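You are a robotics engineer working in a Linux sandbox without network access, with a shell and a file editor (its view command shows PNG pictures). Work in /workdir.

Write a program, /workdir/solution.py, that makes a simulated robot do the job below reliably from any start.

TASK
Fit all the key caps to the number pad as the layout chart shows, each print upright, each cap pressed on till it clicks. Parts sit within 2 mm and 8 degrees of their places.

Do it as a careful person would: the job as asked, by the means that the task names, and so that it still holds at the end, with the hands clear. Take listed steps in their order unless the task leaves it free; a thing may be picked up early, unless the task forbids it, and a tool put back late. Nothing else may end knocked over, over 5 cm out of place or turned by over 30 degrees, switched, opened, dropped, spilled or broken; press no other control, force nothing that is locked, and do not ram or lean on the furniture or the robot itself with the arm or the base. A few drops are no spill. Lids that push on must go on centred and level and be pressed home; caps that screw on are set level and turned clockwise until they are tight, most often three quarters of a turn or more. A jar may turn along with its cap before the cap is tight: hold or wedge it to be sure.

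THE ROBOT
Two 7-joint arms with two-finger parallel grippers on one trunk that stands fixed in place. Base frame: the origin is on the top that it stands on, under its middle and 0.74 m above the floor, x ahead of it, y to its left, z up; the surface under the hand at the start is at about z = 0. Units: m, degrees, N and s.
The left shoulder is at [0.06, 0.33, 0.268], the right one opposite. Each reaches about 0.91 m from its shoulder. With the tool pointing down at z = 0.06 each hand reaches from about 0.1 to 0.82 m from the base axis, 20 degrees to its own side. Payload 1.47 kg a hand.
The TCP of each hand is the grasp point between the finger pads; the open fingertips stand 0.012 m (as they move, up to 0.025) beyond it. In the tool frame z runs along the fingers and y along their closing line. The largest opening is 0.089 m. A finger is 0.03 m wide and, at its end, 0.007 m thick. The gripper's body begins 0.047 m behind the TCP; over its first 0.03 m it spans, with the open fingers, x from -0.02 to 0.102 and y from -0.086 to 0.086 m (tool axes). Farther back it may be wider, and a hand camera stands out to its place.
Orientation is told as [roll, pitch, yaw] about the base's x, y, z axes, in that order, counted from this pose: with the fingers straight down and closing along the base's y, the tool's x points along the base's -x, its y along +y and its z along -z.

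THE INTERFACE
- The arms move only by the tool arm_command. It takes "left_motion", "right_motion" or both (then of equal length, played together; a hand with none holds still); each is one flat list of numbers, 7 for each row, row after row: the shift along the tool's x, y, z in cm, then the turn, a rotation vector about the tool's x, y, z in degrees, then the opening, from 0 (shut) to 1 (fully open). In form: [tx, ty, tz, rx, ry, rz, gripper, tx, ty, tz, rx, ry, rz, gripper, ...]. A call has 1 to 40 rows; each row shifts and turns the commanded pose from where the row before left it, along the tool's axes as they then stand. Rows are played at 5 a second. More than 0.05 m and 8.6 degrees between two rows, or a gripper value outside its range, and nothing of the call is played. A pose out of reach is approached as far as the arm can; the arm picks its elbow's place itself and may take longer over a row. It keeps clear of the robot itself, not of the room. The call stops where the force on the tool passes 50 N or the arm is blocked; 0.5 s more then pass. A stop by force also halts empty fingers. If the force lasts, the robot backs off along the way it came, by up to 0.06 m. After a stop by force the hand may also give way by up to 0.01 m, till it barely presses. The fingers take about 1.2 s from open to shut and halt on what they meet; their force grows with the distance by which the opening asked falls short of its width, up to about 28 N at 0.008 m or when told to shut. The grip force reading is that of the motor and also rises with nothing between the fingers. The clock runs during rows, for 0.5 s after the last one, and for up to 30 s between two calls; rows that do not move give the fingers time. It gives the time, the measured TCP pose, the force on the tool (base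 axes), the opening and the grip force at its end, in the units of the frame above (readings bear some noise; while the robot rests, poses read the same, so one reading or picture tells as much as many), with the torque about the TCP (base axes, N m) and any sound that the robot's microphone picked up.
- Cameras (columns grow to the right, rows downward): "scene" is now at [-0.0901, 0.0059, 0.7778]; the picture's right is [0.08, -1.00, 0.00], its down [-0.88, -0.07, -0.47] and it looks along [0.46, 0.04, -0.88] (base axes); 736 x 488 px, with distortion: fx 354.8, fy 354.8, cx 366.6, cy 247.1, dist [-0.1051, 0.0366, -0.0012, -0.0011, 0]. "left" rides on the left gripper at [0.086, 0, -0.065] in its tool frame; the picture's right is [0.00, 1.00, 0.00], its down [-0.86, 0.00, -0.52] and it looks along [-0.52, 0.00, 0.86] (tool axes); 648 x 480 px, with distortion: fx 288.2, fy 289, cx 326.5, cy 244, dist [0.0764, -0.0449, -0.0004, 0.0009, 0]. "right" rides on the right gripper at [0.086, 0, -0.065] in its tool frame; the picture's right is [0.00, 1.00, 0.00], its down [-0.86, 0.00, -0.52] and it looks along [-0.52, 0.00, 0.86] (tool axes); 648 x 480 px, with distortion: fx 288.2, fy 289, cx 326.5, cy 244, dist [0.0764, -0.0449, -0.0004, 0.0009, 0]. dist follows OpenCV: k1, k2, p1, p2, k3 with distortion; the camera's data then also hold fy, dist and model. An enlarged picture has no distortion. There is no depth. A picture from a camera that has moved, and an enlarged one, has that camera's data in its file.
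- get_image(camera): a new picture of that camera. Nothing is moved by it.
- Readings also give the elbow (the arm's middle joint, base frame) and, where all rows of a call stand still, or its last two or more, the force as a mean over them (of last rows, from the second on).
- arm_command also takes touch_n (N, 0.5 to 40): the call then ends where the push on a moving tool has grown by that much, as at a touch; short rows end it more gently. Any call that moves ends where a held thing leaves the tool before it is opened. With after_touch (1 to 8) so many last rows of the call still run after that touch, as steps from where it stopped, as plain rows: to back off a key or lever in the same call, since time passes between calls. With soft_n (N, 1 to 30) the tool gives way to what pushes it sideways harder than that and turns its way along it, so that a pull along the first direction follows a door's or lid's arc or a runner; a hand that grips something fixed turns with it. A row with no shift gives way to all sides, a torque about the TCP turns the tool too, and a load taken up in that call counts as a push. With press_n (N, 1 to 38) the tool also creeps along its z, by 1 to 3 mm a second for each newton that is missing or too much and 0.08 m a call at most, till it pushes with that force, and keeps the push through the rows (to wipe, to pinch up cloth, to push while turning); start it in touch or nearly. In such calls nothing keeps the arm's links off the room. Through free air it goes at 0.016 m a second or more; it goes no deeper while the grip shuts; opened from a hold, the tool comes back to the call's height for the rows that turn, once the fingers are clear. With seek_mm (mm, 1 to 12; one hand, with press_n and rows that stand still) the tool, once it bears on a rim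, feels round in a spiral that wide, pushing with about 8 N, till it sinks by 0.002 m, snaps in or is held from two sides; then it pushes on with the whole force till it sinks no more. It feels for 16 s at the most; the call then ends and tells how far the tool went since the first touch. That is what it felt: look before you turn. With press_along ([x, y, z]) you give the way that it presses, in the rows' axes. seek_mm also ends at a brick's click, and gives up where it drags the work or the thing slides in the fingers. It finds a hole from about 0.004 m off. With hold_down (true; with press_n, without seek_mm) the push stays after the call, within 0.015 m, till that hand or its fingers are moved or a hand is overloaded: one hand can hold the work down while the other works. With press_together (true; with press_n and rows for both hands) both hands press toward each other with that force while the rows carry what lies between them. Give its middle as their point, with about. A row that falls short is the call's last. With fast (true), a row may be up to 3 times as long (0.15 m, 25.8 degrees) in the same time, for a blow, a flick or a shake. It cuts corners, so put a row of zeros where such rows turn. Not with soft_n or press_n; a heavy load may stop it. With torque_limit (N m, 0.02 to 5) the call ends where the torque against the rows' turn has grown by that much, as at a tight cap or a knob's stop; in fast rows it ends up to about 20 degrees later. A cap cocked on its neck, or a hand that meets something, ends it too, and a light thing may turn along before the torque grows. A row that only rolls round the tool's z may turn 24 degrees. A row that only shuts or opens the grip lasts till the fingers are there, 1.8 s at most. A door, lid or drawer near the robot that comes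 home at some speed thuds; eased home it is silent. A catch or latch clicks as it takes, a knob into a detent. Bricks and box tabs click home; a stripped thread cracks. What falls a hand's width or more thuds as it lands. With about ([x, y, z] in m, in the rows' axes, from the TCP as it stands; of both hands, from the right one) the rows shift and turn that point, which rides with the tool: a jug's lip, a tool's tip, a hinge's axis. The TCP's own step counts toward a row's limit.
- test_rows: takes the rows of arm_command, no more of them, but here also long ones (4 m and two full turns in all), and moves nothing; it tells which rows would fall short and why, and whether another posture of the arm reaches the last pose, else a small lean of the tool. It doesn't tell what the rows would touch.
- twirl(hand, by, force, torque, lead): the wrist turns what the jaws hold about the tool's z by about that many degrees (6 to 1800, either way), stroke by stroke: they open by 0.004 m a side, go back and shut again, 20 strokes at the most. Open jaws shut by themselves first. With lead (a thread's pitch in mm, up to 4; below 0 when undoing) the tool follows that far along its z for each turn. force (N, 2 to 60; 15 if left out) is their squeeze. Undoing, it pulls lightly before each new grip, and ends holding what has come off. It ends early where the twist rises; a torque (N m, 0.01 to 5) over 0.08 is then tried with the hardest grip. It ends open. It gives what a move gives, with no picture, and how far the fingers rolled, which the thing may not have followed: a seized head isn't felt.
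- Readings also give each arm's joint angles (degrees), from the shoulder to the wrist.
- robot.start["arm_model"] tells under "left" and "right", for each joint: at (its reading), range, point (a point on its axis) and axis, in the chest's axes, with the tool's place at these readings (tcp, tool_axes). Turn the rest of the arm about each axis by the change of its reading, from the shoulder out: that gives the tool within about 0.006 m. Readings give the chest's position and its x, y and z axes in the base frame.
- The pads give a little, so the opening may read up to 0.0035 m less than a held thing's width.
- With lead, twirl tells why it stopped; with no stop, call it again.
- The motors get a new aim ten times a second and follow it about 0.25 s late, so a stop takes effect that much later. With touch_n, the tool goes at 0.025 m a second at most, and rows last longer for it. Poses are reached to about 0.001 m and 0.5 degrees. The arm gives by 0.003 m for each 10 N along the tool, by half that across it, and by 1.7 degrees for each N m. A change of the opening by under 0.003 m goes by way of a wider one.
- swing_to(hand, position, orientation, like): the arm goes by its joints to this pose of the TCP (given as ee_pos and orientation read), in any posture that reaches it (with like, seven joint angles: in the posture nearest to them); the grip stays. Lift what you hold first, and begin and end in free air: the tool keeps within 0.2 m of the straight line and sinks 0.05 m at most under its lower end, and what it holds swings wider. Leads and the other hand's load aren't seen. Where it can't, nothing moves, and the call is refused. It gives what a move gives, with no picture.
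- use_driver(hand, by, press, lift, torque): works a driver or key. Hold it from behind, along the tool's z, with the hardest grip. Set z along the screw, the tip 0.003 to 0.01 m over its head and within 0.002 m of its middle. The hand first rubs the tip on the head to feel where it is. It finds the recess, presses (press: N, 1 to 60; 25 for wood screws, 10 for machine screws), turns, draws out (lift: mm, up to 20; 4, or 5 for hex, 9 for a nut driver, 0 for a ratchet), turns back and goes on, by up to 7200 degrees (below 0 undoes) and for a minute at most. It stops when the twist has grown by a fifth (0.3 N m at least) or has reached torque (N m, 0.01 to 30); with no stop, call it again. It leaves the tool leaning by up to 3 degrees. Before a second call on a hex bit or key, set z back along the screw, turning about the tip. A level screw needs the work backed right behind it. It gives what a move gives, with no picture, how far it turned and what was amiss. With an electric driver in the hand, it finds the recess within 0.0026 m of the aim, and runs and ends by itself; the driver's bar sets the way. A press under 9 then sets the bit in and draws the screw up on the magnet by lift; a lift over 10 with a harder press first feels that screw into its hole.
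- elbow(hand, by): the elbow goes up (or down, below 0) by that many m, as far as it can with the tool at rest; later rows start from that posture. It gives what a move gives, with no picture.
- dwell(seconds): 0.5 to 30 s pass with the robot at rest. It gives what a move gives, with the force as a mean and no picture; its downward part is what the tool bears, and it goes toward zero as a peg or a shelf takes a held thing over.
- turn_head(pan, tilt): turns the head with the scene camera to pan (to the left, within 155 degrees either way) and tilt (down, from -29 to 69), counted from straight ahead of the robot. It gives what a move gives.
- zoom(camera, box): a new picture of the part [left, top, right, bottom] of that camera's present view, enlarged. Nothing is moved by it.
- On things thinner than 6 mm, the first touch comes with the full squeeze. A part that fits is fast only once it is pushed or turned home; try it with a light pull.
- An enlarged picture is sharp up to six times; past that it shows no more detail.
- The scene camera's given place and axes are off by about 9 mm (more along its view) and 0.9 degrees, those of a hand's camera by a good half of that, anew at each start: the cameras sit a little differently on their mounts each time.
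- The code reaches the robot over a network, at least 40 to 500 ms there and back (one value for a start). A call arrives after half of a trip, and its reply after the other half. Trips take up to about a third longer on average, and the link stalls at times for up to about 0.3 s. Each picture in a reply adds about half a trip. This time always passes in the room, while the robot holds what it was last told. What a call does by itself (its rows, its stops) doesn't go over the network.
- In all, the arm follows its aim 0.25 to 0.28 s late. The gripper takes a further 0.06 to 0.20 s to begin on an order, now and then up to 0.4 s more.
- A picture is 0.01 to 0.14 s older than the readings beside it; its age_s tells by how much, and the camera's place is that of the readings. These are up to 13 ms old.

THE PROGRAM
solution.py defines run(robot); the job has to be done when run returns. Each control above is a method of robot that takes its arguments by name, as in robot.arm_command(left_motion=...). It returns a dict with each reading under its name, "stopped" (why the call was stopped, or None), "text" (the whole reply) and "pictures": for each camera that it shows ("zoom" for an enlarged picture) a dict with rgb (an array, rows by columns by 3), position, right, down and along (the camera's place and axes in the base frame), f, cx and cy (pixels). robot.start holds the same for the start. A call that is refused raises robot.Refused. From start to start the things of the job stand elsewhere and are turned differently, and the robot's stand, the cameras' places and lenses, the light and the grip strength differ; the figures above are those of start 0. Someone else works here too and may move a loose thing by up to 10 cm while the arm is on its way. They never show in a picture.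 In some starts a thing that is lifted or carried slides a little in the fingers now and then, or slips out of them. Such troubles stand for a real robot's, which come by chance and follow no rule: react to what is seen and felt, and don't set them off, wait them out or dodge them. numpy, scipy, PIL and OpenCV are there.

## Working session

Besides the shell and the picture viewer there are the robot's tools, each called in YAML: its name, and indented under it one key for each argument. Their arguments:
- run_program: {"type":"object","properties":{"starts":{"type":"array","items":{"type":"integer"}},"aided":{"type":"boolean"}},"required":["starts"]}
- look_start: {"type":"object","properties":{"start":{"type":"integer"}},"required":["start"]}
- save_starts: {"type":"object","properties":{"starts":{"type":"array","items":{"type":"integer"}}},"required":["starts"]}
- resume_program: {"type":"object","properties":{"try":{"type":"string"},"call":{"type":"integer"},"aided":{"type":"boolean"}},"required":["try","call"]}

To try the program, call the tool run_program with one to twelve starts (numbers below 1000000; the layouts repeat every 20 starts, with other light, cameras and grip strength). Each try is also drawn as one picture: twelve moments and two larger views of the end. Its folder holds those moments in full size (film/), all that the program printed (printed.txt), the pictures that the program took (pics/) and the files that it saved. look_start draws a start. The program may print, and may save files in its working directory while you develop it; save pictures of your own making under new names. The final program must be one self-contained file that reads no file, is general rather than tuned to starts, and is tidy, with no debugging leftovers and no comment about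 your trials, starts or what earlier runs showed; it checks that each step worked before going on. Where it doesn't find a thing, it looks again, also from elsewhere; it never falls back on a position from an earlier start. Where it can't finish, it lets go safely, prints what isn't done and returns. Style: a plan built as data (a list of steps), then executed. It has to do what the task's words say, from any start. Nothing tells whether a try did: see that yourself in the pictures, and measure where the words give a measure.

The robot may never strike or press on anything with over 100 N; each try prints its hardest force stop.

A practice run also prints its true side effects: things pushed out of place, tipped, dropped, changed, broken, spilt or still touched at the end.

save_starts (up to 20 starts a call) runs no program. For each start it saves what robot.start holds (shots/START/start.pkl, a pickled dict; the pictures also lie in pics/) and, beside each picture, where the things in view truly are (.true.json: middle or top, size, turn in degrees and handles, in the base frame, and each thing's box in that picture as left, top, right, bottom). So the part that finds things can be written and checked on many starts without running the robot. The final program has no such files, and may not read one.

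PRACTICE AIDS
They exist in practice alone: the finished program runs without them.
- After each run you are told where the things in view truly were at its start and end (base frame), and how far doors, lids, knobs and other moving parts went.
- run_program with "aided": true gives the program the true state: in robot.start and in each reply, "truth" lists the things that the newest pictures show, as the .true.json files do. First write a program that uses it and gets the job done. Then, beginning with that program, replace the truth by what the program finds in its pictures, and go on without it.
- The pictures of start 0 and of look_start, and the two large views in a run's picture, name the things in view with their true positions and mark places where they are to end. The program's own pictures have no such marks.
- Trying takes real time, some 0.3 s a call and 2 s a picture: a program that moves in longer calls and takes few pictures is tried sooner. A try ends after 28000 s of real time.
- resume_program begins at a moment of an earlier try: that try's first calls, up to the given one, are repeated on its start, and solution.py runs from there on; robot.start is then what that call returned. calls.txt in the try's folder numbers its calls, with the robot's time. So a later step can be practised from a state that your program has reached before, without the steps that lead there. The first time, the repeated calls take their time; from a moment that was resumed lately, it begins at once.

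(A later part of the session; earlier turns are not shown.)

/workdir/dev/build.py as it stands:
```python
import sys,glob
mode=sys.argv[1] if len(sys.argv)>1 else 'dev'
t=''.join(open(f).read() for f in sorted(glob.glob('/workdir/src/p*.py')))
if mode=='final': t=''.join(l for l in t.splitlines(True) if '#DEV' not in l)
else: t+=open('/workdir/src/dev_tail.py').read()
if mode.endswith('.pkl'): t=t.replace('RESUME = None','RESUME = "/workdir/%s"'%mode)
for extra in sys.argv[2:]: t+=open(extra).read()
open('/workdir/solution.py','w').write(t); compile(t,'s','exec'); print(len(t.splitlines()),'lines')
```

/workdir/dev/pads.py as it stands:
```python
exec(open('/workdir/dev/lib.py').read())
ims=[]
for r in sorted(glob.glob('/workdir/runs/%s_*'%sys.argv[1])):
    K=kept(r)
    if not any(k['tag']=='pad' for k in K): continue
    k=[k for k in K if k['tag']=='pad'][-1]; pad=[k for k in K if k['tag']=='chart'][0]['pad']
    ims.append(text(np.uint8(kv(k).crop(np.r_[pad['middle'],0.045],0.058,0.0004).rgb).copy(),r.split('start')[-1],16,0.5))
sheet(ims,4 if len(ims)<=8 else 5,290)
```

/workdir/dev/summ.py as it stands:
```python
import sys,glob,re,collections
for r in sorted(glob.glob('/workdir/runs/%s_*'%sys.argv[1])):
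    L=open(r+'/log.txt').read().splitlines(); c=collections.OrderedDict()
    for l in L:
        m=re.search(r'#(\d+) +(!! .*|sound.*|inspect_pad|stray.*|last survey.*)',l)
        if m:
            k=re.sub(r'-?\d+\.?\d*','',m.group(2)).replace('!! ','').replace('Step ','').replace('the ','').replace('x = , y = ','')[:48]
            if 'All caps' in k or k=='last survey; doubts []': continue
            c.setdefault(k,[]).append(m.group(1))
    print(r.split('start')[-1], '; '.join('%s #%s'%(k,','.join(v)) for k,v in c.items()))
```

run_program:
  starts: [435,436,437,439,440,441,443,449,450,451,452,454]

```text
start 435: the program ran to its end; ended at 789 s after 538 calls; force stops 0; side effects: none; picture: runs/029_start435/film.png
truly, at the start (base frame, m): key cap middle [0.492, 0.064, 0.02], turned -40.0 degrees; key cap middle [0.458, 0.162, 0.02], turned 69.0 degrees; key cap middle [0.363, 0.311, 0.02], turned -81.0 degrees; key cap middle [0.404, 0.192, 0.02], turned 131.0 degrees; key cap middle [0.288, 0.123, 0.02], turned -43.0 degrees; key cap middle [0.382, -0.049, 0.02], turned -5.0 degrees; key cap middle [0.281, -0.248, 0.02], turned -68.0 degrees; key cap middle [0.431, -0.097, 0.02], turned -41.0 degrees; key cap middle [0.325, -0.054, 0.02], turned -53.0 degrees; key cap middle [0.222, 0.083, 0.02], turned 47.0 degrees; key cap middle [0.446, 0.308, 0.02], turned -28.0 degrees; key cap middle [0.5, 0.183, 0.02], turned -159.0 degrees; key cap middle [0.17, -0.093, 0.006], turned 97.0 degrees; key cap middle [0.502, -0.155, 0.02], turned -148.0 degrees; key cap middle [0.492, -0.065, 0.02], turned -164.0 degrees; key cap middle [0.215, -0.042, 0.02], turned -48.0 degrees
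truly, at the end (base frame, m): key cap middle [0.384, 0.078, 0.042], turned -90.0 degrees; key cap middle [0.384, 0.059, 0.042], turned -90.0 degrees; key cap middle [0.384, 0.04, 0.042], turned -90.0 degrees; key cap middle [0.383, 0.021, 0.042], turned -90.0 degrees; key cap middle [0.365, 0.078, 0.042], turned -90.0 degrees; key cap middle [0.365, 0.059, 0.042], turned -91.0 degrees; key cap middle [0.365, 0.04, 0.042], turned -90.0 degrees; key cap middle [0.355, 0.021, 0.042], turned -91.0 degrees; key cap middle [0.346, 0.078, 0.042], turned -90.0 degrees; key cap middle [0.346, 0.059, 0.042], turned -87.0 degrees; key cap middle [0.345, 0.04, 0.042], turned -89.0 degrees; key cap middle [0.327, 0.079, 0.042], turned -90.0 degrees; key cap middle [0.327, 0.059, 0.042], turned -90.0 degrees; key cap middle [0.326, 0.04, 0.042], turned -87.0 degrees; key cap middle [0.317, 0.021, 0.042], turned -90.0 degrees; key cap middle [0.307, 0.069, 0.042], turned -90.0 degrees
All caps are fitted and pressed home.

start 436: the program ran to its end; ended at 737 s after 524 calls; force stops 0; side effects: none; picture: runs/029_start436/film.png
truly, at the start (base frame, m): key cap middle [0.414, 0.005, 0.02], turned -75.0 degrees; key cap middle [0.335, 0.366, 0.02], turned 49.0 degrees; key cap middle [0.2, -0.061, 0.02], turned -56.0 degrees; key cap middle [0.312, 0.323, 0.02], turned 171.0 degrees; key cap middle [0.202, -0.27, 0.02], turned 133.0 degrees; key cap middle [0.119, 0.028, 0.006], turned 2.0 degrees; key cap middle [0.396, -0.095, 0.02], turned 164.0 degrees; key cap middle [0.42, 0.324, 0.02], turned 126.0 degrees; key cap middle [0.429, -0.198, 0.02], turned 75.0 degrees; key cap middle [0.377, -0.054, 0.02], turned -76.0 degrees; key cap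 middle [0.313, 0.203, 0.02], turned 20.0 degrees; key cap middle [0.279, 0.401, 0.008], turned 118.0 degrees; key cap middle [0.139, 0.123, 0.02], turned -146.0 degrees; key cap middle [0.382, 0.053, 0.02], turned -106.0 degrees; key cap middle [0.309, -0.054, 0.02], turned 51.0 degrees; key cap middle [0.116, -0.101, 0.008], turned -83.0 degrees
truly, at the end (base frame, m): key cap middle [0.334, 0.078, 0.042], turned -90.0 degrees; key cap middle [0.334, 0.059, 0.043], turned -90.0 degrees; key cap middle [0.334, 0.04, 0.043], turned -90.0 degrees; key cap middle [0.334, 0.021, 0.042], turned -90.0 degrees; key cap middle [0.315, 0.078, 0.042], turned -90.0 degrees; key cap middle [0.315, 0.059, 0.042], turned -90.0 degrees; key cap middle [0.315, 0.04, 0.042], turned -90.0 degrees; key cap middle [0.305, 0.021, 0.042], turned -90.0 degrees; key cap middle [0.296, 0.078, 0.042], turned -90.0 degrees; key cap middle [0.296, 0.059, 0.042], turned -90.0 degrees; key cap middle [0.296, 0.04, 0.042], turned -90.0 degrees; key cap middle [0.277, 0.078, 0.042], turned -91.0 degrees; key cap middle [0.277, 0.059, 0.042], turned -90.0 degrees; key cap middle [0.277, 0.04, 0.042], turned -90.0 degrees; key cap middle [0.267, 0.021, 0.042], turned -90.0 degrees; key cap middle [0.258, 0.069, 0.042], turned -90.0 degrees
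All caps are fitted and pressed home.

start 437: the program ran to its end; ended at 937 s after 565 calls; force stops 0; side effects: none; picture: runs/029_start437/film.png
truly, at the start (base frame, m): key cap middle [0.268, 0.271, 0.02], turned -34.0 degrees; key cap middle [0.227, 0.153, 0.02], turned 9.0 degrees; key cap middle [0.163, -0.028, 0.006], turned -144.0 degrees; key cap middle [0.182, -0.087, 0.02], turned -114.0 degrees; key cap middle [0.483, -0.149, 0.02], turned 156.0 degrees; key cap middle [0.198, 0.212, 0.02], turned -172.0 degrees; key cap middle [0.383, -0.241, 0.02], turned 176.0 degrees; key cap middle [0.361, 0.263, 0.02], turned 90.0 degrees; key cap middle [0.436, 0.044, 0.02], turned 48.0 degrees; key cap middle [0.498, 0.074, 0.02], turned -122.0 degrees; key cap middle [0.444, 0.131, 0.02], turned 111.0 degrees; key cap middle [0.181, 0.178, 0.02], turned -111.0 degrees; key cap middle [0.221, -0.19, 0.02], turned 136.0 degrees; key cap middle [0.388, -0.394, 0.008], turned -155.0 degrees; key cap middle [0.254, -0.124, 0.02], turned 2.0 degrees; key cap middle [0.492, -0.193, 0.02], turned -143.0 degrees
truly, at the end (base frame, m): key cap middle [0.384, -0.021, 0.042], turned -89.0 degrees; key cap middle [0.384, -0.04, 0.042], turned -90.0 degrees; key cap middle [0.384, -0.059, 0.042], turned -89.0 degrees; key cap middle [0.384, -0.078, 0.042], turned -89.0 degrees; key cap middle [0.365, -0.021, 0.043], turned -90.0 degrees; key cap middle [0.365, -0.04, 0.042], turned -87.0 degrees; key cap middle [0.365, -0.059, 0.042], turned -87.0 degrees; key cap middle [0.355, -0.078, 0.042], turned -89.0 degrees; key cap middle [0.346, -0.021, 0.043], turned -90.0 degrees; key cap middle [0.346, -0.04, 0.042], turned -91.0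 degrees; key cap middle [0.346, -0.059, 0.042], turned -89.0 degrees; key cap middle [0.327, -0.021, 0.043], turned -90.0 degrees; key cap middle [0.327, -0.04, 0.042], turned -89.0 degrees; key cap middle [0.327, -0.059, 0.042], turned -92.0 degrees; key cap middle [0.317, -0.078, 0.042], turned -90.0 degrees; key cap middle [0.308, -0.031, 0.043], turned -90.0 degrees
All caps are fitted and pressed home.

start 439: the program ran to its end; ended at 765 s after 547 calls; force stops 0; side effects: none; picture: runs/029_start439/film.png
truly, at the start (base frame, m): key cap middle [0.203, 0.211, 0.02], turned -4.0 degrees; key cap middle [0.399, 0.293, 0.006], turned 175.0 degrees; key cap middle [0.382, 0.196, 0.02], turned -30.0 degrees; key cap middle [0.437, 0.215, 0.02], turned 89.0 degrees; key cap middle [0.345, -0.399, 0.008], turned -93.0 degrees; key cap middle [0.262, 0.228, 0.02], turned 124.0 degrees; key cap middle [0.225, -0.117, 0.02], turned -126.0 degrees; key cap middle [0.479, -0.077, 0.02], turned -138.0 degrees; key cap middle [0.384, -0.189, 0.02], turned 33.0 degrees; key cap middle [0.172, -0.19, 0.008], turned -1.0 degrees; key cap middle [0.209, -0.045, 0.02], turned -152.0 degrees; key cap middle [0.249, 0.276, 0.02], turned -159.0 degrees; key cap middle [0.201, 0.11, 0.02], turned 26.0 degrees; key cap middle [0.489, -0.008, 0.02], turned 92.0 degrees; key cap middle [0.278, -0.377, 0.02], turned -52.0 degrees; key cap middle [0.301, -0.294, 0.02], turned 129.0 degrees
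truly, at the end (base frame, m): key cap middle [0.384, -0.021, 0.042], turned -91.0 degrees; key cap middle [0.384, -0.04, 0.042], turned -89.0 degrees; key cap middle [0.384, -0.059, 0.042], turned -89.0 degrees; key cap middle [0.384, -0.078, 0.042], turned -90.0 degrees; key cap middle [0.365, -0.021, 0.042], turned -90.0 degrees; key cap middle [0.365, -0.04, 0.042], turned -91.0 degrees; key cap middle [0.365, -0.059, 0.042], turned -90.0 degrees; key cap middle [0.355, -0.078, 0.042], turned -90.0 degrees; key cap middle [0.346, -0.021, 0.042], turned -90.0 degrees; key cap middle [0.346, -0.04, 0.042], turned -90.0 degrees; key cap middle [0.346, -0.059, 0.042], turned -91.0 degrees; key cap middle [0.327, -0.021, 0.042], turned -90.0 degrees; key cap middle [0.327, -0.04, 0.042], turned -89.0 degrees; key cap middle [0.327, -0.059, 0.042], turned -90.0 degrees; key cap middle [0.317, -0.078, 0.042], turned -89.0 degrees; key cap middle [0.308, -0.031, 0.042], turned -89.0 degrees
All caps are fitted and pressed home.

start 440: the program ran to its end; ended at 843 s after 536 calls; force stops 0; side effects: none; picture: runs/029_start440/film.png
truly, at the start (base frame, m): key cap middle [0.31, 0.343, 0.006], turned -60.0 degrees; key cap middle [0.452, 0.304, 0.02], turned -134.0 degrees; key cap middle [0.351, -0.198, 0.02], turned -80.0 degrees; key cap middle [0.485, 0.055, 0.02], turned 170.0 degrees; key cap middle [0.216, -0.202, 0.02], turned 74.0 degrees; key cap middle [0.286, 0.184, 0.02], turned -43.0 degrees; key cap middle [0.224, 0.034, 0.02], turned 55.0 degrees; key cap middle [0.204, -0.017, 0.02], turned 121.0 degrees; key cap middle [0.295, 0.071, 0.02], turned 104.0 degrees; key cap middle [0.343, 0.239, 0.02], turned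 -81.0 degrees; key cap middle [0.477, -0.041, 0.02], turned -62.0 degrees; key cap middle [0.461, 0.202, 0.02], turned -111.0 degrees; key cap middle [0.399, 0.102, 0.02], turned -80.0 degrees; key cap middle [0.257, -0.145, 0.02], turned -46.0 degrees; key cap middle [0.265, -0.318, 0.02], turned -67.0 degrees; key cap middle [0.163, -0.093, 0.008], turned 96.0 degrees
truly, at the end (base frame, m): key cap middle [0.384, 0.028, 0.042], turned -90.0 degrees; key cap middle [0.384, 0.009, 0.042], turned -90.0 degrees; key cap middle [0.384, -0.01, 0.042], turned -91.0 degrees; key cap middle [0.384, -0.029, 0.042], turned -91.0 degrees; key cap middle [0.365, 0.028, 0.042], turned -91.0 degrees; key cap middle [0.365, 0.009, 0.042], turned -90.0 degrees; key cap middle [0.365, -0.01, 0.042], turned -90.0 degrees; key cap middle [0.355, -0.029, 0.042], turned -91.0 degrees; key cap middle [0.345, 0.028, 0.042], turned -90.0 degrees; key cap middle [0.346, 0.009, 0.042], turned -92.0 degrees; key cap middle [0.346, -0.01, 0.042], turned -90.0 degrees; key cap middle [0.326, 0.028, 0.042], turned -90.0 degrees; key cap middle [0.326, 0.009, 0.042], turned -90.0 degrees; key cap middle [0.327, -0.01, 0.042], turned -90.0 degrees; key cap middle [0.317, -0.029, 0.043], turned -89.0 degrees; key cap middle [0.307, 0.019, 0.042], turned -89.0 degrees
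All caps are fitted and pressed home.

start 441: the program ran to its end; ended at 706 s after 547 calls; force stops 0; side effects: none; picture: runs/029_start441/film.png
truly, at the start (base frame, m): key cap middle [0.442, -0.073, 0.02], turned -16.0 degrees; key cap middle [0.47, 0.219, 0.02], turned 138.0 degrees; key cap middle [0.249, -0.119, 0.02], turned 19.0 degrees; key cap middle [0.349, 0.348, 0.006], turned -117.0 degrees; key cap middle [0.224, -0.029, 0.02], turned -125.0 degrees; key cap middle [0.188, 0.159, 0.02], turned -56.0 degrees; key cap middle [0.316, -0.363, 0.006], turned 121.0 degrees; key cap middle [0.387, 0.303, 0.02], turned 126.0 degrees; key cap middle [0.229, -0.186, 0.02], turned -105.0 degrees; key cap middle [0.312, 0.088, 0.02], turned 54.0 degrees; key cap middle [0.376, -0.125, 0.02], turned -80.0 degrees; key cap middle [0.216, 0.107, 0.02], turned -137.0 degrees; key cap middle [0.248, -0.321, 0.02], turned 126.0 degrees; key cap middle [0.185, 0.066, 0.02], turned -80.0 degrees; key cap middle [0.435, -0.297, 0.02], turned -42.0 degrees; key cap middle [0.416, 0.103, 0.02], turned 45.0 degrees
truly, at the end (base frame, m): key cap middle [0.384, 0.028, 0.042], turned -90.0 degrees; key cap middle [0.384, 0.009, 0.042], turned -90.0 degrees; key cap middle [0.384, -0.01, 0.042], turned -90.0 degrees; key cap middle [0.384, -0.029, 0.043], turned -90.0 degrees; key cap middle [0.365, 0.029, 0.042], turned -88.0 degrees; key cap middle [0.365, 0.009, 0.042], turned -90.0 degrees; key cap middle [0.365, -0.01, 0.042], turned -90.0 degrees; key cap middle [0.355, -0.029, 0.042], turned -90.0 degrees; key cap middle [0.346, 0.029, 0.042], turned -88.0 degrees; key cap middle [0.346, 0.009, 0.042], turned -90.0 degrees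; key cap middle [0.346, -0.01, 0.042], turned -90.0 degrees; key cap middle [0.327, 0.029, 0.042], turned -90.0 degrees; key cap middle [0.327, 0.009, 0.042], turned -90.0 degrees; key cap middle [0.327, -0.01, 0.042], turned -90.0 degrees; key cap middle [0.317, -0.029, 0.042], turned -89.0 degrees; key cap middle [0.308, 0.019, 0.042], turned -90.0 degrees
All caps are fitted and pressed home.

start 443: the program ran to its end; ended at 1070 s after 783 calls; force stops 0; side effects: none; picture: runs/029_start443/film.png
truly, at the start (base frame, m): key cap middle [0.182, 0.208, 0.02], turned 113.0 degrees; key cap middle [0.23, 0.158, 0.02], turned 179.0 degrees; key cap middle [0.402, 0.158, 0.02], turned 157.0 degrees; key cap middle [0.218, 0.221, 0.02], turned -96.0 degrees; key cap middle [0.288, -0.365, 0.02], turned 159.0 degrees; key cap middle [0.384, 0.256, 0.02], turned 0.0 degrees; key cap middle [0.284, -0.278, 0.02], turned -27.0 degrees; key cap middle [0.445, 0.073, 0.02], turned -115.0 degrees; key cap middle [0.472, -0.218, 0.02], turned -41.0 degrees; key cap middle [0.238, 0.273, 0.02], turned 91.0 degrees; key cap middle [0.467, 0.217, 0.02], turned 75.0 degrees; key cap middle [0.233, -0.163, 0.02], turned -37.0 degrees; key cap middle [0.2, 0.081, 0.02], turned 173.0 degrees; key cap middle [0.19, -0.1, 0.02], turned 41.0 degrees; key cap middle [0.447, -0.064, 0.02], turned 18.0 degrees; key cap middle [0.222, 0.026, 0.02], turned -59.0 degrees
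truly, at the end (base frame, m): key cap middle [0.384, -0.022, 0.042], turned -89.0 degrees; key cap middle [0.384, -0.041, 0.042], turned -90.0 degrees; key cap middle [0.384, -0.06, 0.043], turned -89.0 degrees; key cap middle [0.384, -0.079, 0.042], turned -89.0 degrees; key cap middle [0.365, -0.022, 0.042], turned -90.0 degrees; key cap middle [0.365, -0.041, 0.042], turned -90.0 degrees; key cap middle [0.365, -0.06, 0.042], turned -90.0 degrees; key cap middle [0.355, -0.079, 0.042], turned -90.0 degrees; key cap middle [0.346, -0.022, 0.042], turned -90.0 degrees; key cap middle [0.346, -0.041, 0.042], turned -90.0 degrees; key cap middle [0.346, -0.06, 0.042], turned -86.0 degrees; key cap middle [0.327, -0.022, 0.042], turned -90.0 degrees; key cap middle [0.327, -0.041, 0.042], turned -89.0 degrees; key cap middle [0.327, -0.06, 0.042], turned -90.0 degrees; key cap middle [0.317, -0.079, 0.042], turned -91.0 degrees; key cap middle [0.308, -0.031, 0.042], turned -90.0 degrees
All caps are fitted and pressed home.

start 449: the program ran to its end; ended at 823 s after 530 calls; force stops 0; side effects: none; picture: runs/029_start449/film.png
truly, at the start (base frame, m): key cap middle [0.202, 0.038, 0.02], turned 149.0 degrees; key cap middle [0.376, 0.248, 0.02], turned -12.0 degrees; key cap middle [0.232, -0.127, 0.02], turned 46.0 degrees; key cap middle [0.454, 0.014, 0.02], turned -24.0 degrees; key cap middle [0.224, -0.339, 0.02], turned 48.0 degrees; key cap middle [0.502, -0.107, 0.02], turned -98.0 degrees; key cap middle [0.409, -0.189, 0.02], turned 8.0 degrees; key cap middle [0.203, 0.179, 0.02], turned -150.0 degrees; key cap middle [0.438, -0.048, 0.02], turned 47.0 degrees; key cap middle [0.198, -0.028, 0.02], turned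 -159.0 degrees; key cap middle [0.446, -0.098, 0.02], turned 3.0 degrees; key cap middle [0.313, 0.092, 0.02], turned -8.0 degrees; key cap middle [0.228, 0.082, 0.02], turned 59.0 degrees; key cap middle [0.337, 0.058, 0.02], turned -104.0 degrees; key cap middle [0.336, -0.282, 0.02], turned -142.0 degrees; key cap middle [0.249, -0.295, 0.02], turned -45.0 degrees
truly, at the end (base frame, m): key cap middle [0.384, -0.021, 0.042], turned -90.0 degrees; key cap middle [0.384, -0.04, 0.042], turned -89.0 degrees; key cap middle [0.384, -0.06, 0.042], turned -90.0 degrees; key cap middle [0.384, -0.079, 0.042], turned -90.0 degrees; key cap middle [0.365, -0.021, 0.042], turned -90.0 degrees; key cap middle [0.365, -0.041, 0.042], turned -87.0 degrees; key cap middle [0.365, -0.06, 0.042], turned -91.0 degrees; key cap middle [0.355, -0.079, 0.042], turned -89.0 degrees; key cap middle [0.345, -0.022, 0.042], turned -90.0 degrees; key cap middle [0.346, -0.041, 0.042], turned -90.0 degrees; key cap middle [0.346, -0.06, 0.042], turned -90.0 degrees; key cap middle [0.326, -0.022, 0.042], turned -90.0 degrees; key cap middle [0.326, -0.041, 0.042], turned -90.0 degrees; key cap middle [0.327, -0.06, 0.042], turned -90.0 degrees; key cap middle [0.317, -0.079, 0.042], turned -90.0 degrees; key cap middle [0.307, -0.031, 0.042], turned -90.0 degrees
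All caps are fitted and pressed home.

start 450: the program ran to its end; ended at 839 s after 697 calls; force stops 0; side effects: none; picture: runs/029_start450/film.png
truly, at the start (base frame, m): key cap middle [0.191, 0.21, 0.02], turned 135.0 degrees; key cap middle [0.41, -0.131, 0.02], turned -89.0 degrees; key cap middle [0.471, 0.081, 0.02], turned -83.0 degrees; key cap middle [0.441, 0.122, 0.02], turned 5.0 degrees; key cap middle [0.196, -0.307, 0.02], turned 46.0 degrees; key cap middle [0.374, 0.244, 0.02], turned 169.0 degrees; key cap middle [0.181, -0.198, 0.02], turned -23.0 degrees; key cap middle [0.471, 0.235, 0.02], turned 148.0 degrees; key cap middle [0.378, -0.398, 0.008], turned 88.0 degrees; key cap middle [0.203, 0.079, 0.02], turned -157.0 degrees; key cap middle [0.501, 0.122, 0.02], turned 89.0 degrees; key cap middle [0.201, 0.245, 0.02], turned -92.0 degrees; key cap middle [0.232, -0.243, 0.02], turned -92.0 degrees; key cap middle [0.218, -0.209, 0.02], turned 132.0 degrees; key cap middle [0.414, -0.405, 0.008], turned -92.0 degrees; key cap middle [0.466, -0.045, 0.02], turned -95.0 degrees
truly, at the end (base frame, m): key cap middle [0.384, -0.022, 0.042], turned -89.0 degrees; key cap middle [0.384, -0.041, 0.042], turned -90.0 degrees; key cap middle [0.384, -0.06, 0.042], turned -91.0 degrees; key cap middle [0.384, -0.079, 0.042], turned -92.0 degrees; key cap middle [0.365, -0.022, 0.042], turned -90.0 degrees; key cap middle [0.365, -0.041, 0.042], turned -90.0 degrees; key cap middle [0.365, -0.06, 0.042], turned -89.0 degrees; key cap middle [0.355, -0.079, 0.042], turned -90.0 degrees; key cap middle [0.346, -0.021, 0.042], turned -90.0 degrees; key cap middle [0.346, -0.041, 0.042], turned -90.0 degrees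; key cap middle [0.346, -0.06, 0.042], turned -87.0 degrees; key cap middle [0.327, -0.021, 0.042], turned -90.0 degrees; key cap middle [0.327, -0.041, 0.042], turned -90.0 degrees; key cap middle [0.327, -0.06, 0.042], turned -90.0 degrees; key cap middle [0.317, -0.079, 0.042], turned -90.0 degrees; key cap middle [0.308, -0.031, 0.042], turned -90.0 degrees
All caps are fitted and pressed home.

start 451: the program ran to its end; ended at 865 s after 594 calls; force stops 0; side effects: none; picture: runs/029_start451/film.png
truly, at the start (base frame, m): key cap middle [0.181, 0.207, 0.02], turned 33.0 degrees; key cap middle [0.248, 0.006, 0.02], turned 86.0 degrees; key cap middle [0.2, 0.168, 0.02], turned -82.0 degrees; key cap middle [0.461, 0.145, 0.02], turned 126.0 degrees; key cap middle [0.248, -0.344, 0.006], turned 166.0 degrees; key cap middle [0.229, 0.292, 0.02], turned -150.0 degrees; key cap middle [0.231, -0.253, 0.02], turned 115.0 degrees; key cap middle [0.439, 0.219, 0.02], turned -116.0 degrees; key cap middle [0.474, -0.272, 0.02], turned -26.0 degrees; key cap middle [0.356, 0.256, 0.02], turned 10.0 degrees; key cap middle [0.298, 0.125, 0.02], turned 163.0 degrees; key cap middle [0.387, 0.166, 0.02], turned 178.0 degrees; key cap middle [0.191, 0.02, 0.02], turned -49.0 degrees; key cap middle [0.353, 0.113, 0.02], turned 84.0 degrees; key cap middle [0.332, -0.311, 0.02], turned -100.0 degrees; key cap middle [0.392, -0.205, 0.02], turned 6.0 degrees
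truly, at the end (base frame, m): key cap middle [0.384, 0.028, 0.042], turned -90.0 degrees; key cap middle [0.384, 0.009, 0.042], turned -90.0 degrees; key cap middle [0.384, -0.01, 0.042], turned -90.0 degrees; key cap middle [0.384, -0.029, 0.042], turned -90.0 degrees; key cap middle [0.365, 0.028, 0.042], turned -90.0 degrees; key cap middle [0.365, 0.009, 0.042], turned -90.0 degrees; key cap middle [0.365, -0.01, 0.042], turned -90.0 degrees; key cap middle [0.355, -0.029, 0.042], turned -90.0 degrees; key cap middle [0.346, 0.028, 0.042], turned -90.0 degrees; key cap middle [0.346, 0.009, 0.042], turned -90.0 degrees; key cap middle [0.346, -0.01, 0.042], turned -89.0 degrees; key cap middle [0.327, 0.028, 0.042], turned -90.0 degrees; key cap middle [0.327, 0.009, 0.042], turned -89.0 degrees; key cap middle [0.327, -0.01, 0.042], turned -90.0 degrees; key cap middle [0.317, -0.029, 0.042], turned -89.0 degrees; key cap middle [0.308, 0.019, 0.042], turned -90.0 degrees
All caps are fitted and pressed home.

start 452: the program ran to its end; ended at 899 s after 521 calls; force stops 0; side effects: none; picture: runs/029_start452/film.png
truly, at the start (base frame, m): key cap middle [0.389, -0.062, 0.02], turned -111.0 degrees; key cap middle [0.273, 0.074, 0.02], turned 16.0 degrees; key cap middle [0.186, 0.053, 0.02], turned -132.0 degrees; key cap middle [0.39, 0.034, 0.02], turned 179.0 degrees; key cap middle [0.413, -0.109, 0.02], turned 1.0 degrees; key cap middle [0.132, 0.239, 0.02], turned -53.0 degrees; key cap middle [0.394, -0.173, 0.02], turned 107.0 degrees; key cap middle [0.389, 0.26, 0.02], turned -164.0 degrees; key cap middle [0.453, -0.218, 0.02], turned -159.0 degrees; key cap middle [0.343, 0.309, 0.02], turned -38.0 degrees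; key cap middle [0.112, 0.158, 0.008], turned 179.0 degrees; key cap middle [0.176, 0.256, 0.02], turned 3.0 degrees; key cap middle [0.22, -0.297, 0.02], turned -148.0 degrees; key cap middle [0.345, -0.24, 0.02], turned 169.0 degrees; key cap middle [0.203, -0.345, 0.014], turned 130.0 degrees; key cap middle [0.338, 0.091, 0.02], turned -38.0 degrees
truly, at the end (base frame, m): key cap middle [0.334, 0.029, 0.042], turned -89.0 degrees; key cap middle [0.334, 0.009, 0.042], turned -90.0 degrees; key cap middle [0.334, -0.01, 0.042], turned -91.0 degrees; key cap middle [0.334, -0.029, 0.042], turned -90.0 degrees; key cap middle [0.315, 0.029, 0.042], turned -90.0 degrees; key cap middle [0.315, 0.009, 0.042], turned -92.0 degrees; key cap middle [0.315, -0.01, 0.042], turned -90.0 degrees; key cap middle [0.305, -0.029, 0.042], turned -90.0 degrees; key cap middle [0.296, 0.029, 0.042], turned -90.0 degrees; key cap middle [0.296, 0.01, 0.042], turned -90.0 degrees; key cap middle [0.296, -0.01, 0.042], turned -90.0 degrees; key cap middle [0.277, 0.029, 0.042], turned -92.0 degrees; key cap middle [0.277, 0.01, 0.042], turned -90.0 degrees; key cap middle [0.277, -0.01, 0.042], turned -91.0 degrees; key cap middle [0.267, -0.029, 0.042], turned -90.0 degrees; key cap middle [0.258, 0.019, 0.042], turned -90.0 degrees
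All caps are fitted and pressed home.

start 454: the program ran to its end; ended at 1021 s after 759 calls; force stops 0; side effects: none; picture: runs/029_start454/film.png
truly, at the start (base frame, m): key cap middle [0.258, 0.033, 0.02], turned 109.0 degrees; key cap middle [0.4, 0.351, 0.008], turned -82.0 degrees; key cap middle [0.354, 0.318, 0.02], turned -120.0 degrees; key cap middle [0.387, 0.26, 0.02], turned 53.0 degrees; key cap middle [0.194, -0.116, 0.02], turned -112.0 degrees; key cap middle [0.213, 0.364, 0.006], turned 138.0 degrees; key cap middle [0.234, -0.168, 0.02], turned -72.0 degrees; key cap middle [0.403, -0.09, 0.02], turned -47.0 degrees; key cap middle [0.211, -0.243, 0.02], turned 21.0 degrees; key cap middle [0.207, -0.012, 0.02], turned 23.0 degrees; key cap middle [0.484, 0.152, 0.02], turned 41.0 degrees; key cap middle [0.167, 0.096, 0.006], turned -122.0 degrees; key cap middle [0.156, -0.191, 0.008], turned -27.0 degrees; key cap middle [0.369, -0.347, 0.008], turned -136.0 degrees; key cap middle [0.321, -0.299, 0.02], turned -176.0 degrees; key cap middle [0.26, -0.303, 0.02], turned -116.0 degrees
truly, at the end (base frame, m): key cap middle [0.384, 0.029, 0.042], turned -89.0 degrees; key cap middle [0.384, 0.009, 0.042], turned -89.0 degrees; key cap middle [0.384, -0.01, 0.042], turned -90.0 degrees; key cap middle [0.384, -0.029, 0.042], turned -90.0 degrees; key cap middle [0.365, 0.028, 0.042], turned -90.0 degrees; key cap middle [0.365, 0.009, 0.042], turned -91.0 degrees; key cap middle [0.365, -0.01, 0.042], turned -91.0 degrees; key cap middle [0.355, -0.029, 0.042], turned -90.0 degrees; key cap middle [0.346, 0.028, 0.042], turned -90.0 degrees; key cap middle [0.346, 0.009, 0.042], turned -90.0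 degrees; key cap middle [0.346, -0.01, 0.042], turned -90.0 degrees; key cap middle [0.326, 0.028, 0.042], turned -93.0 degrees; key cap middle [0.327, 0.009, 0.042], turned -90.0 degrees; key cap middle [0.327, -0.01, 0.042], turned -90.0 degrees; key cap middle [0.317, -0.029, 0.042], turned -90.0 degrees; key cap middle [0.307, 0.019, 0.042], turned -90.0 degrees
All caps are fitted and pressed home.
```

```bash
cd /workdir && python dev/summ.py 029 | cut -c1-520; python dev/pads.py 029; for r in runs/029_*; do awk -v r=$r 'match($0,/F \[[^]]*\]/){s=substr($0,RSTART+3,RLENGTH-4); split(s,a,","); if (a[1]^2+a[2]^2+a[3]^2>20) print substr(r,15)" "NR": "substr($0,1,150)}' $r/trace.txt; done | head -20; grep -c "seat miss" runs/029_*/log.txt | cut -d: -f2 | tr '\n' ' '; grep -h "pressed" runs/029_*/log.txt | awk '{print $4}' | sort -n | tail -5 | tr '\n' ' '
```

```text
435 pick: fingers shut to  mm, not on cap's  mm. #88; pick: fingers met something on their way to a ca #435
436 inspect: no cap lies at  now. #477
437 pick: fingers shut to  mm, not on cap's  mm. #71; carry: cap has moved in fingers. #201
439 pick: fingers shut to  mm, not on cap's  mm. #112; carry: cap has moved in fingers. #351,406
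440 carry: cap has moved in fingers. #345
441 pick: fingers met something on their way to a ca #247; carry: cap has moved in fingers. #295
443 carry: cap slipped out of fingers. #214,446,472,529,588,670; inspect_pad #229,235,241,247,253,356,362; stray None #235,241,253; inspect_pad: no loose cap can be made out on pad #235,241,247,253,259,362,369; stray (array([,  ,  ]), , ) #247,362; stray (array([, ,   ]), , ) #259,369; inspect: no cap lies at  now. #332; pick: fingers shut to  mm, not on cap's  mm. #341; let_go: cap slipped out of fingers. #530
449 carry: cap has moved in fingers. #129
450 carry: cap has moved in fingers. #79; put_down: cap slipped out of fingers. #81; inspect_pad #96; stray (array([, ,  ]), , ) #102; carry: right arm stopped: out of reach. #428; put_down: there is no free place for cap. #488
451 carry: cap has moved in fingers. #56,473
452 carry: cap has moved in fingers. #262
454 pick: fingers met something on their way to a ca #202,578; inspect: no cap lies at  now. #243; carry: cap has moved in fingers. #403; put_down: right arm stopped: out of reach. #679
443 80: l 117.6 [356.7 -80.1  72. ] e [ 2.1 -1.6 10.6] [0.2, 0.0, -180.0] F [-3.1, 4.5, 14.4] w 0.0002 j [ 64  20 -10 120   5  41  50]  ['heard: snap']
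443 533: r 640.5 [370.3 -59.8 109.1] e [ 25.3 -38.3   4.1] [-0.1, -0.1, -78.3] F [-4.8, 5.2, -0.3] w 0.0 j [111  -1 -70 139  -1  42 -60] stopped in row 6 (righ
18 19 17 18 22 19 24 22 21 19 18 18 1.2 1.3 1.3 1.3 1.5 
```

View /workdir/v/a.png

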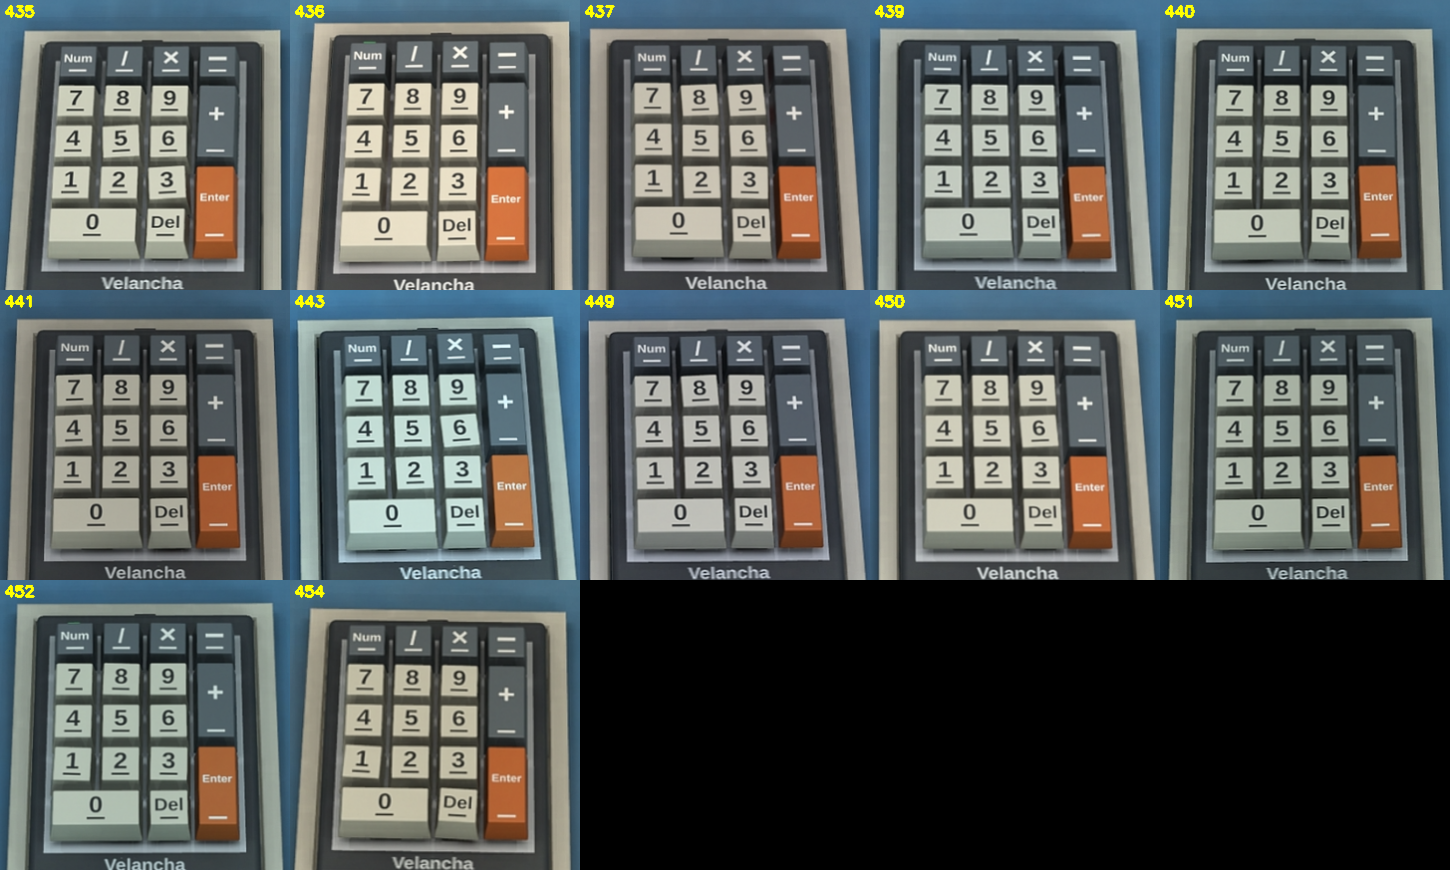

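```bash
cd /workdir && for s in 450 454; do n=$(grep -n "arm stopped" runs/029_start$s/trace.txt | head -1 | cut -d: -f1); sed -n $((n-9)),$((n+85))p runs/029_start$s/trace.txt | cut -c1-230 | awk '/^  test/{c++; if(c>2) next} {print}' | head -24; echo; done
```

```text
r 540.9 [192.  209.8 103. ] e [ 0.7 -0.5 -2. ] [0.0, 0.1, -45.0] F [-0.4, -0.9, 0.4] w 0.0887 j [ 94  26 -20 106  11  50 -66]  
  first [191.09 210.06  19.89] tilt 0 score 0.88 key 0 0.87/0.42 others [1.1]
  grasp cost -8.8 yaw -46 pitch 0 [ 0.    0.   27.71] 25 None key 0
r 544.0 [191.4 209.3  77. ] e [ 0.3 -0.8 -0.6] [-0.1, 0.0, -46.3] F [0.1, 0.4, 0.5] w 0.0245 j [ 93  28 -18 107  12  47 -65]  
r 545.7 [192.2 210.2  47.2] e [ 1.1  0.1 -0.4] [-0.1, 0.0, -46.3] F [0.0, -0.4, -0.7] w 0.0245 j [ 92  31 -17 107  13  43 -66]  
r 547.1 [192.2 210.3  47.4] e [0.4 0.2 0. ] [-0.1, 0.0, -46.3] F [0.8, 0.3, -0.6] w 0.0153 j [ 92  31 -17 107  13  43 -66]  
r 548.1 [190.6 209.9  86.3] e [-0.5 -0.2  0.7] [0.2, -0.2, -46.3] F [0.0, -0.5, -1.4] w 0.0153 j [ 94  27 -20 107  12  48 -65]  
states/carry_427.pkl
r 548.9 [190.6 209.6  95.6] e [-192.6  230.5   -9.4] [0.2, -0.3, -46.3] F [0.6, -0.2, -0.4] w 0.0153 j [ 94  26 -20 106  11  49 -65]  ['right hand out of reach, approached as far as the arm can: row 1 (row 1: the arm would mee']
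!! Step carry: the right arm stopped: out of reach.
states/put_down_428.pkl
  test right hand would fall short: row 1 (row 1: the arm would meet the other arm; short by 0.009 m and 0.0 degrees; another posture of the arm reaches the 
  test right hand would fall short: row 1 (row 1: the arm would meet the other arm; short by 0.009 m and 0.0 degrees; another posture of the arm reaches the 
!! Step put_down: there is no free place for the cap.
r 554.9 [190.  210.2  47.3] e [-0.6  0.6 27.3] [0.2, -0.2, -46.2] F [0.4, -0.4, 0.8] w 0.0153 j [ 92  31 -17 108  12  43 -66] stopped in row 2 (right hand): the force on the tool changed by as much as was asked; the commanded pose
r 556.7 [191.2 209.8  77.2] e [ 1.3 -0.4 -0.1] [0.3, -0.2, -46.3] F [0.7, -0.7, 0.2] w 0.0201 j [ 92  28 -18 107  11  47 -65]  
r 558.5 [244.7 159.7 238.9] e [ 0.6 -1.2 -1.1] [-0.1, 0.0, -46.0] F [-0.3, -0.6, -1.2] w 0.0201 j [ 87  10 -19 103   4  67 -67]  
r 560.6 [ 329.1 -440.5  300. ] e [-0.9 -0.5  0. ] [-0.1, 0.1, -119.9] F [-0.2, -0.2, -0.1] w 0.0201 j [ 38 -54 -39 136 -30  91 -48]  
states/survey_494.pkl
pad watch [0. 0.] 0.0 0.97
survey 12 fitted; doubts [] loose [1.11 0.87 0.84 0.8  0.77 0.51 0.43 0.03]
states/inspect_502.pkl
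inspect left [189.8  210.28  19.95] tilt 0 score 0.84 again 1
l 570.5 [330.6 440.  300.2] e [0.6 0.  0.2] [-0.2, -0.2, 120.0] F [-0.4, -0.1, -0.6] w 0.0002 j [ 38 -53 -39 136 -30  91 -48]  

r 897.5 [224.9 353.1  58.6] e [ 0.5 -0.4 -2.1] [0.1, -9.8, 137.5] F [-0.5, 0.1, -1.1] w 0.0248 j [ 73  55   2  64   8  57 112]  
r 899.3 [220.8 357.1  32. ] e [0.2 0.1 0.9] [0.1, -9.8, 137.5] F [0.4, 0.1, 0.4] w 0.0248 j [ 73  58   2  63   8  55 112]  
r 900.1 [220.7 356.5  30.3] e [ 0.1 -0.5 -0.8] [0.1, -10.4, 137.5] F [0.4, -0.4, -0.4] w 0.0248 j [ 73  58   2  63   9  54 112]  
r 900.9 [220.2 356.6  29.9] e [-0.4 -0.4 -1.2] [0.1, -10.2, 137.5] F [0.0, 0.0, -0.7] w 0.0248 j [ 73  58   2  63   9  55 112]  
r 901.7 [221.2 356.7  31.1] e [ 0.6 -0.3 -0. ] [-0.2, -9.9, 137.6] F [0.4, 0.1, 0.1] w 0.0248 j [ 73  58   2  63   8  55 112]  
r 903.3 [221.3 356.6  30.9] e [ 0.4 -0.2 -0.2] [-0.2, -9.8, 137.6] F [-0.4, -0.9, -0.8] w 0.0176 j [ 73  58   2  63   8  55 112]  
r 904.5 [224.3 354.   68.2] e [-0.1  0.5 -0.5] [0.2, -10.2, 137.5] F [-0.3, 0.4, 1.2] w 0.0176 j [ 73  54   2  63   9  58 112]  
states/put_down_677.pkl
r 906.2 [299.9 365.5 107.2] e [-19.6 562.5   2.2] [0.1, -10.2, 137.5] F [-0.1, -0.4, 0.0] w 0.0176 j [ 68  74   2  21   8  82 110]  ['right hand out of reach, approached as far as the arm can: row 3 (row 3: the arm is stretc']
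!! Step put_down: the right arm stopped: out of reach.
r 910.1 [300.8 363.6  30.9] e [ 0.9 -1.9 10.9] [0.1, -10.3, 137.6] F [-0.4, 0.7, 1.3] w 0.0176 j [ 67  71   4  39   7  67 108] stopped in row 2 (right hand): the force on the tool changed by as much as was asked; the commanded pos
r 911.9 [306.2 359.4  57.8] e [ 1.4 -0.6 -2.6] [0.1, -10.3, 137.5] F [0.4, -0.4, 0.0] w 0.0223 j [ 66  68   3  40   7  68 108]  
  test right hand would fall short: row 3, 4, 5, 6 (row 3: the arm is stretched; short by 0.011 m and 1.0 degrees; no clear posture reaches the last pose fro
  test right hand would fall short: row 1, 2, 4, 5, 6 (row 1: the arm is stretched; short by 0.003 m and 1.0 degrees; no clear posture reaches the last pose 
r 913.5 [302.8 360.1 105.1] e [-2.8  0.5  0.1] [0.1, -10.1, 137.5] F [0.0, 0.9, -0.1] w 0.0223 j [ 67  66   3  36   7  75 109]  
r 917.5 [ 330.2 -440.1  299.8] e [ 0.2 -0.1 -0.2] [-0.1, 0.1, -120.1] F [-0.2, -0.9, 0.1] w 0.0223 j [ 38 -54 -39 135 -30  91 -48]  
states/survey_687.pkl
pad watch [0. 0.] 0.0 0.97
survey 16 fitted; doubts [] loose [0.93 0.11 0.1  0.04]
states/inspect_695.pkl
inspect left [291.67 371.26   5.93] tilt 180 score 0.93 again 0
l 925.5 [330.2 439.4 299.7] e [ 0.2 -0.6 -0.3] [-0.1, -0.2, 119.9] F [1.1, 0.1, 0.1] w 0.0003 j [ 38 -54 -39 136 -31  91 -48]  
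l 927.6 [291.7 372.3 103.1] e [ 0.   1.  -1.9] [0.2, 0.1, 137.3] F [0.2, 0.0, 0.6] w 0.0883 j [ 29 -50 -47 170 -41  58 -22]  
  first [292.6  371.23   5.82] tilt 180 score 1.01 key False 0.99/0.85 others []
```

```bash
cd /workdir && python dev/build.py final && python dev/names.py; awk 'length>120{print FILENAME": "FNR": "length}' solution.py; grep -n -i "DEV\|note(\|keep(\|trace(\|open(\|pickle\|truth\|start [0-9]\|trial\|earlier run\|todo\|debug" solution.py; grep -n "^import\|^from" solution.py; for w in islice product groupby least_squares dataclass; do echo -n "$w $(grep -c $w solution.py) "; done; echo; grep -n "print(" solution.py | cut -c1-150; cp solution.py dev/final_candidate1.py; sed -n '/def inspect_pad/,/def plan_grip/p;/def check_loose/,/def check_hold/p;/def seat(/,/def free_places/p' solution.py
```

```text
1865 lines
undefined set()
self attrs set()
unused {'_'}
9:from dataclasses import dataclass, replace
10:from itertools import groupby, islice, product
12:import cv2
13:import numpy as np
14:from scipy.optimize import least_squares
15:from scipy.spatial.transform import Rotation
islice 2 product 10 groupby 2 least_squares 3 dataclass 8 
1325:            print(f"The pad has been moved to {spot_name(rough.middle)}.")
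1332:                print(f"The pad doesn't look as it should at {spot_name(doubt.place)}.")
1578:            print(f"A second cap reads as {key_name(cap.key)}.")
1739:            print(f"No click was heard at {key_name(key)}, but its cap is down and gives no further.")
1851:            print(f"Step {step}: {trouble}.")
1854:            print(f"Step {step}: {trouble}.")
1865:    print("Not fitted: " + "; ".join(missing) + "." if missing else "All caps are fitted and pressed home.")
    def inspect_pad(self, hand, point):
        """Find out from close by what is amiss at a place on the pad, and plan what to do about it."""
        arm, views = self.arms[hand], []
        for _ in range(2):
            square = Cap(SQUARE, point, turn("z", self.pad.yaw))
            views.append(self.second_look(arm, point) if views else self.first_look(arm, square))
            key = self.key_to_press(views[-1:], point)
            if key is not None:
                return [("press", hand, key)]
        landmarks = [(view, self.landmark(key)) for view in views for key in range(len(KEYS))
                     if view.holds(self.landmark(key), 30) and self.looks_right(view, key)]
        cap = self.table.stray_cap(views, point, self.fitted_caps(), landmarks)
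        if cap is None or cap.score < 0.5:
            raise Skip(f"no loose cap can be made out on the pad at {spot_name(point)}")
        key = self.key_to_press(views, cap.place)
        if key is not None:
            return [("press", hand, key)]
        read = cap.tilt() < 12 and self.chart.read(views, cap)
        return self.plan_grip(hand, self.table, read or cap, [])

    def key_to_press(self, views, point):
        """A key near a point whose cap lies on its stem; if pressing has failed twice, at every second visit only."""
        for key, stem in enumerate(self.pad.stems()):
            due = key not in self.fitted and (self.failed_presses[key] < 2 or self.visits_to(point) % 2 == 0)
            if due and length((stem - point)[:2]) < 16 * MM and any(self.rests_on_stem(view, key) for view in views):
                return key
        return None

    def plan_grip(self, hand, table, cap, about):
    def check_loose(self, arm):
        """Pull lightly at a cap gripped on the pad, and set it back if the pad's weight comes with it."""
        start, axes = arm.aim
        if arm.follow([(start + 4.5 * MM * UP, axes, 0)], 1.5 * MM, touch=8) or arm.load() > 2.2:
            arm.follow([(start, axes, 0)], MM)
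            raise Setback("the cap on the pad holds fast")

    def check_hold(self, arm):
    def seat(self, hand):
        """Lower the cap onto its stem, anew if the hand has drifted on the way, and let go."""
        arm = self.arms[hand]
        arm.key = key = self.held.key
        axes, tolerance = self.square_axes(arm.axes), np.array([0.6, 0.6, 2]) * MM
        high, low = (self.over_stem(axes, foot) for foot in (SEATED_FOOT + CAP_HEIGHT + 5 * MM, STEM_TOP + 2.5 * MM))
        start = high
        for slack in (0.9 * MM, 0.9 * MM, 1.1 * MM, 1.8 * MM):
            arm.follow([(start, axes, 0)])
            arm.settle(start, axes, 1.5 * tolerance)
            self.check_hold(arm)
            if not (arm.follow([(low, axes, 0)], 4 * MM, touch=2.5) or arm.settle(low, axes, tolerance, touch=2.5)):
                arm.follow([(self.over_stem(axes, LOOSE_FOOT - MM), axes, 0)], MM, touch=2)
            miss = arm.place - self.over_stem(axes, LOOSE_FOOT)
            self.check_hold(arm)
            if key in self.clicked or (miss[2] < 5.5 * MM and length(miss[:2]) < slack):
                break
            start = low if arm.place[2] < low[2] - MM else high
        else:
            raise Setback(f"the cap doesn't go down on {key_name(key)}")
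        self.held, self.failed_presses[key] = None, 0
        opening = arm.width + 6 * MM
        arm.follow([(*arm.aim, opening)] * 2 + [(arm.aim[0] + 12 * MM * UP, axes, opening)], 6 * MM)

    def check_seat(self, hand, key):
        """Look at the cap on its stem before pressing it."""
        arm, seat = self.arms[hand], self.pad.cap(key, LOOSE_FOOT)
        arm.follow([(seat.place + 0.08 * UP, self.square_axes(arm.axes), 0)] * 2)
        view = arm.camera.look(box_round(seat.place, (0.025, 0.025), [seat.place[2]]))
        if not self.rests_on_stem(view, key):
            raise Setback(f"the cap doesn't sit square on {key_name(key)}")

    def press(self, hand, key):
        """Press a cap with the shut fingertips till it clicks: flat, or else with their edge alone."""
        arm = self.arms[hand]
        arm.key = key
        self.failed_presses[key] += 1
        top = self.pad.stems(SEATED_FOOT + PRESSED_HEIGHT)[key]
        for pitch, force in ((0, 20), (10, 20), (10, 25)):
            axes = self.square_axes(arm.axes, pitch)
            home = top - axes @ [-FINGER_EDGE * (pitch > 0), 0, fingertip(0)]
            arm.follow(self.route(arm, home + 7 * MM * UP, axes, 0))
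            arm.settle(home + 7 * MM * UP, axes, np.array([1.2, 1.0, 2]) * MM)
            arm.wait_for_fingers()
            if arm.follow([(home + 3.2 * MM * UP, axes, 0)], 1.5 * MM, touch=2) and arm.place[2] > home[2] + 2.5 * MM:
                raise Setback(f"the cap on {key_name(key)} stands {(arm.place - home)[2] / MM:.1f} mm proud")
            arm.follow([(home - 0.55 * MM * force * UP, axes, 0)], MM, touch=force)
            proud = arm.place[2] - home[2]
            arm.follow([(self.clear_over(home), axes, 0)])
            down = -2 * MM < proud < 1.8 * MM
            if down and key in self.clicked:
                break
        else:
            if not down or self.failed_presses[key] < 2:
                raise Setback(f"the cap on {key_name(key)} didn't click home")
            print(f"No click was heard at {key_name(key)}, but its cap is down and gives no further.")
        self.fitted.add(key)
        self.idle_surveys = self.setbacks = self.moves = 0

    def free_places(self, arm, pitch):
```

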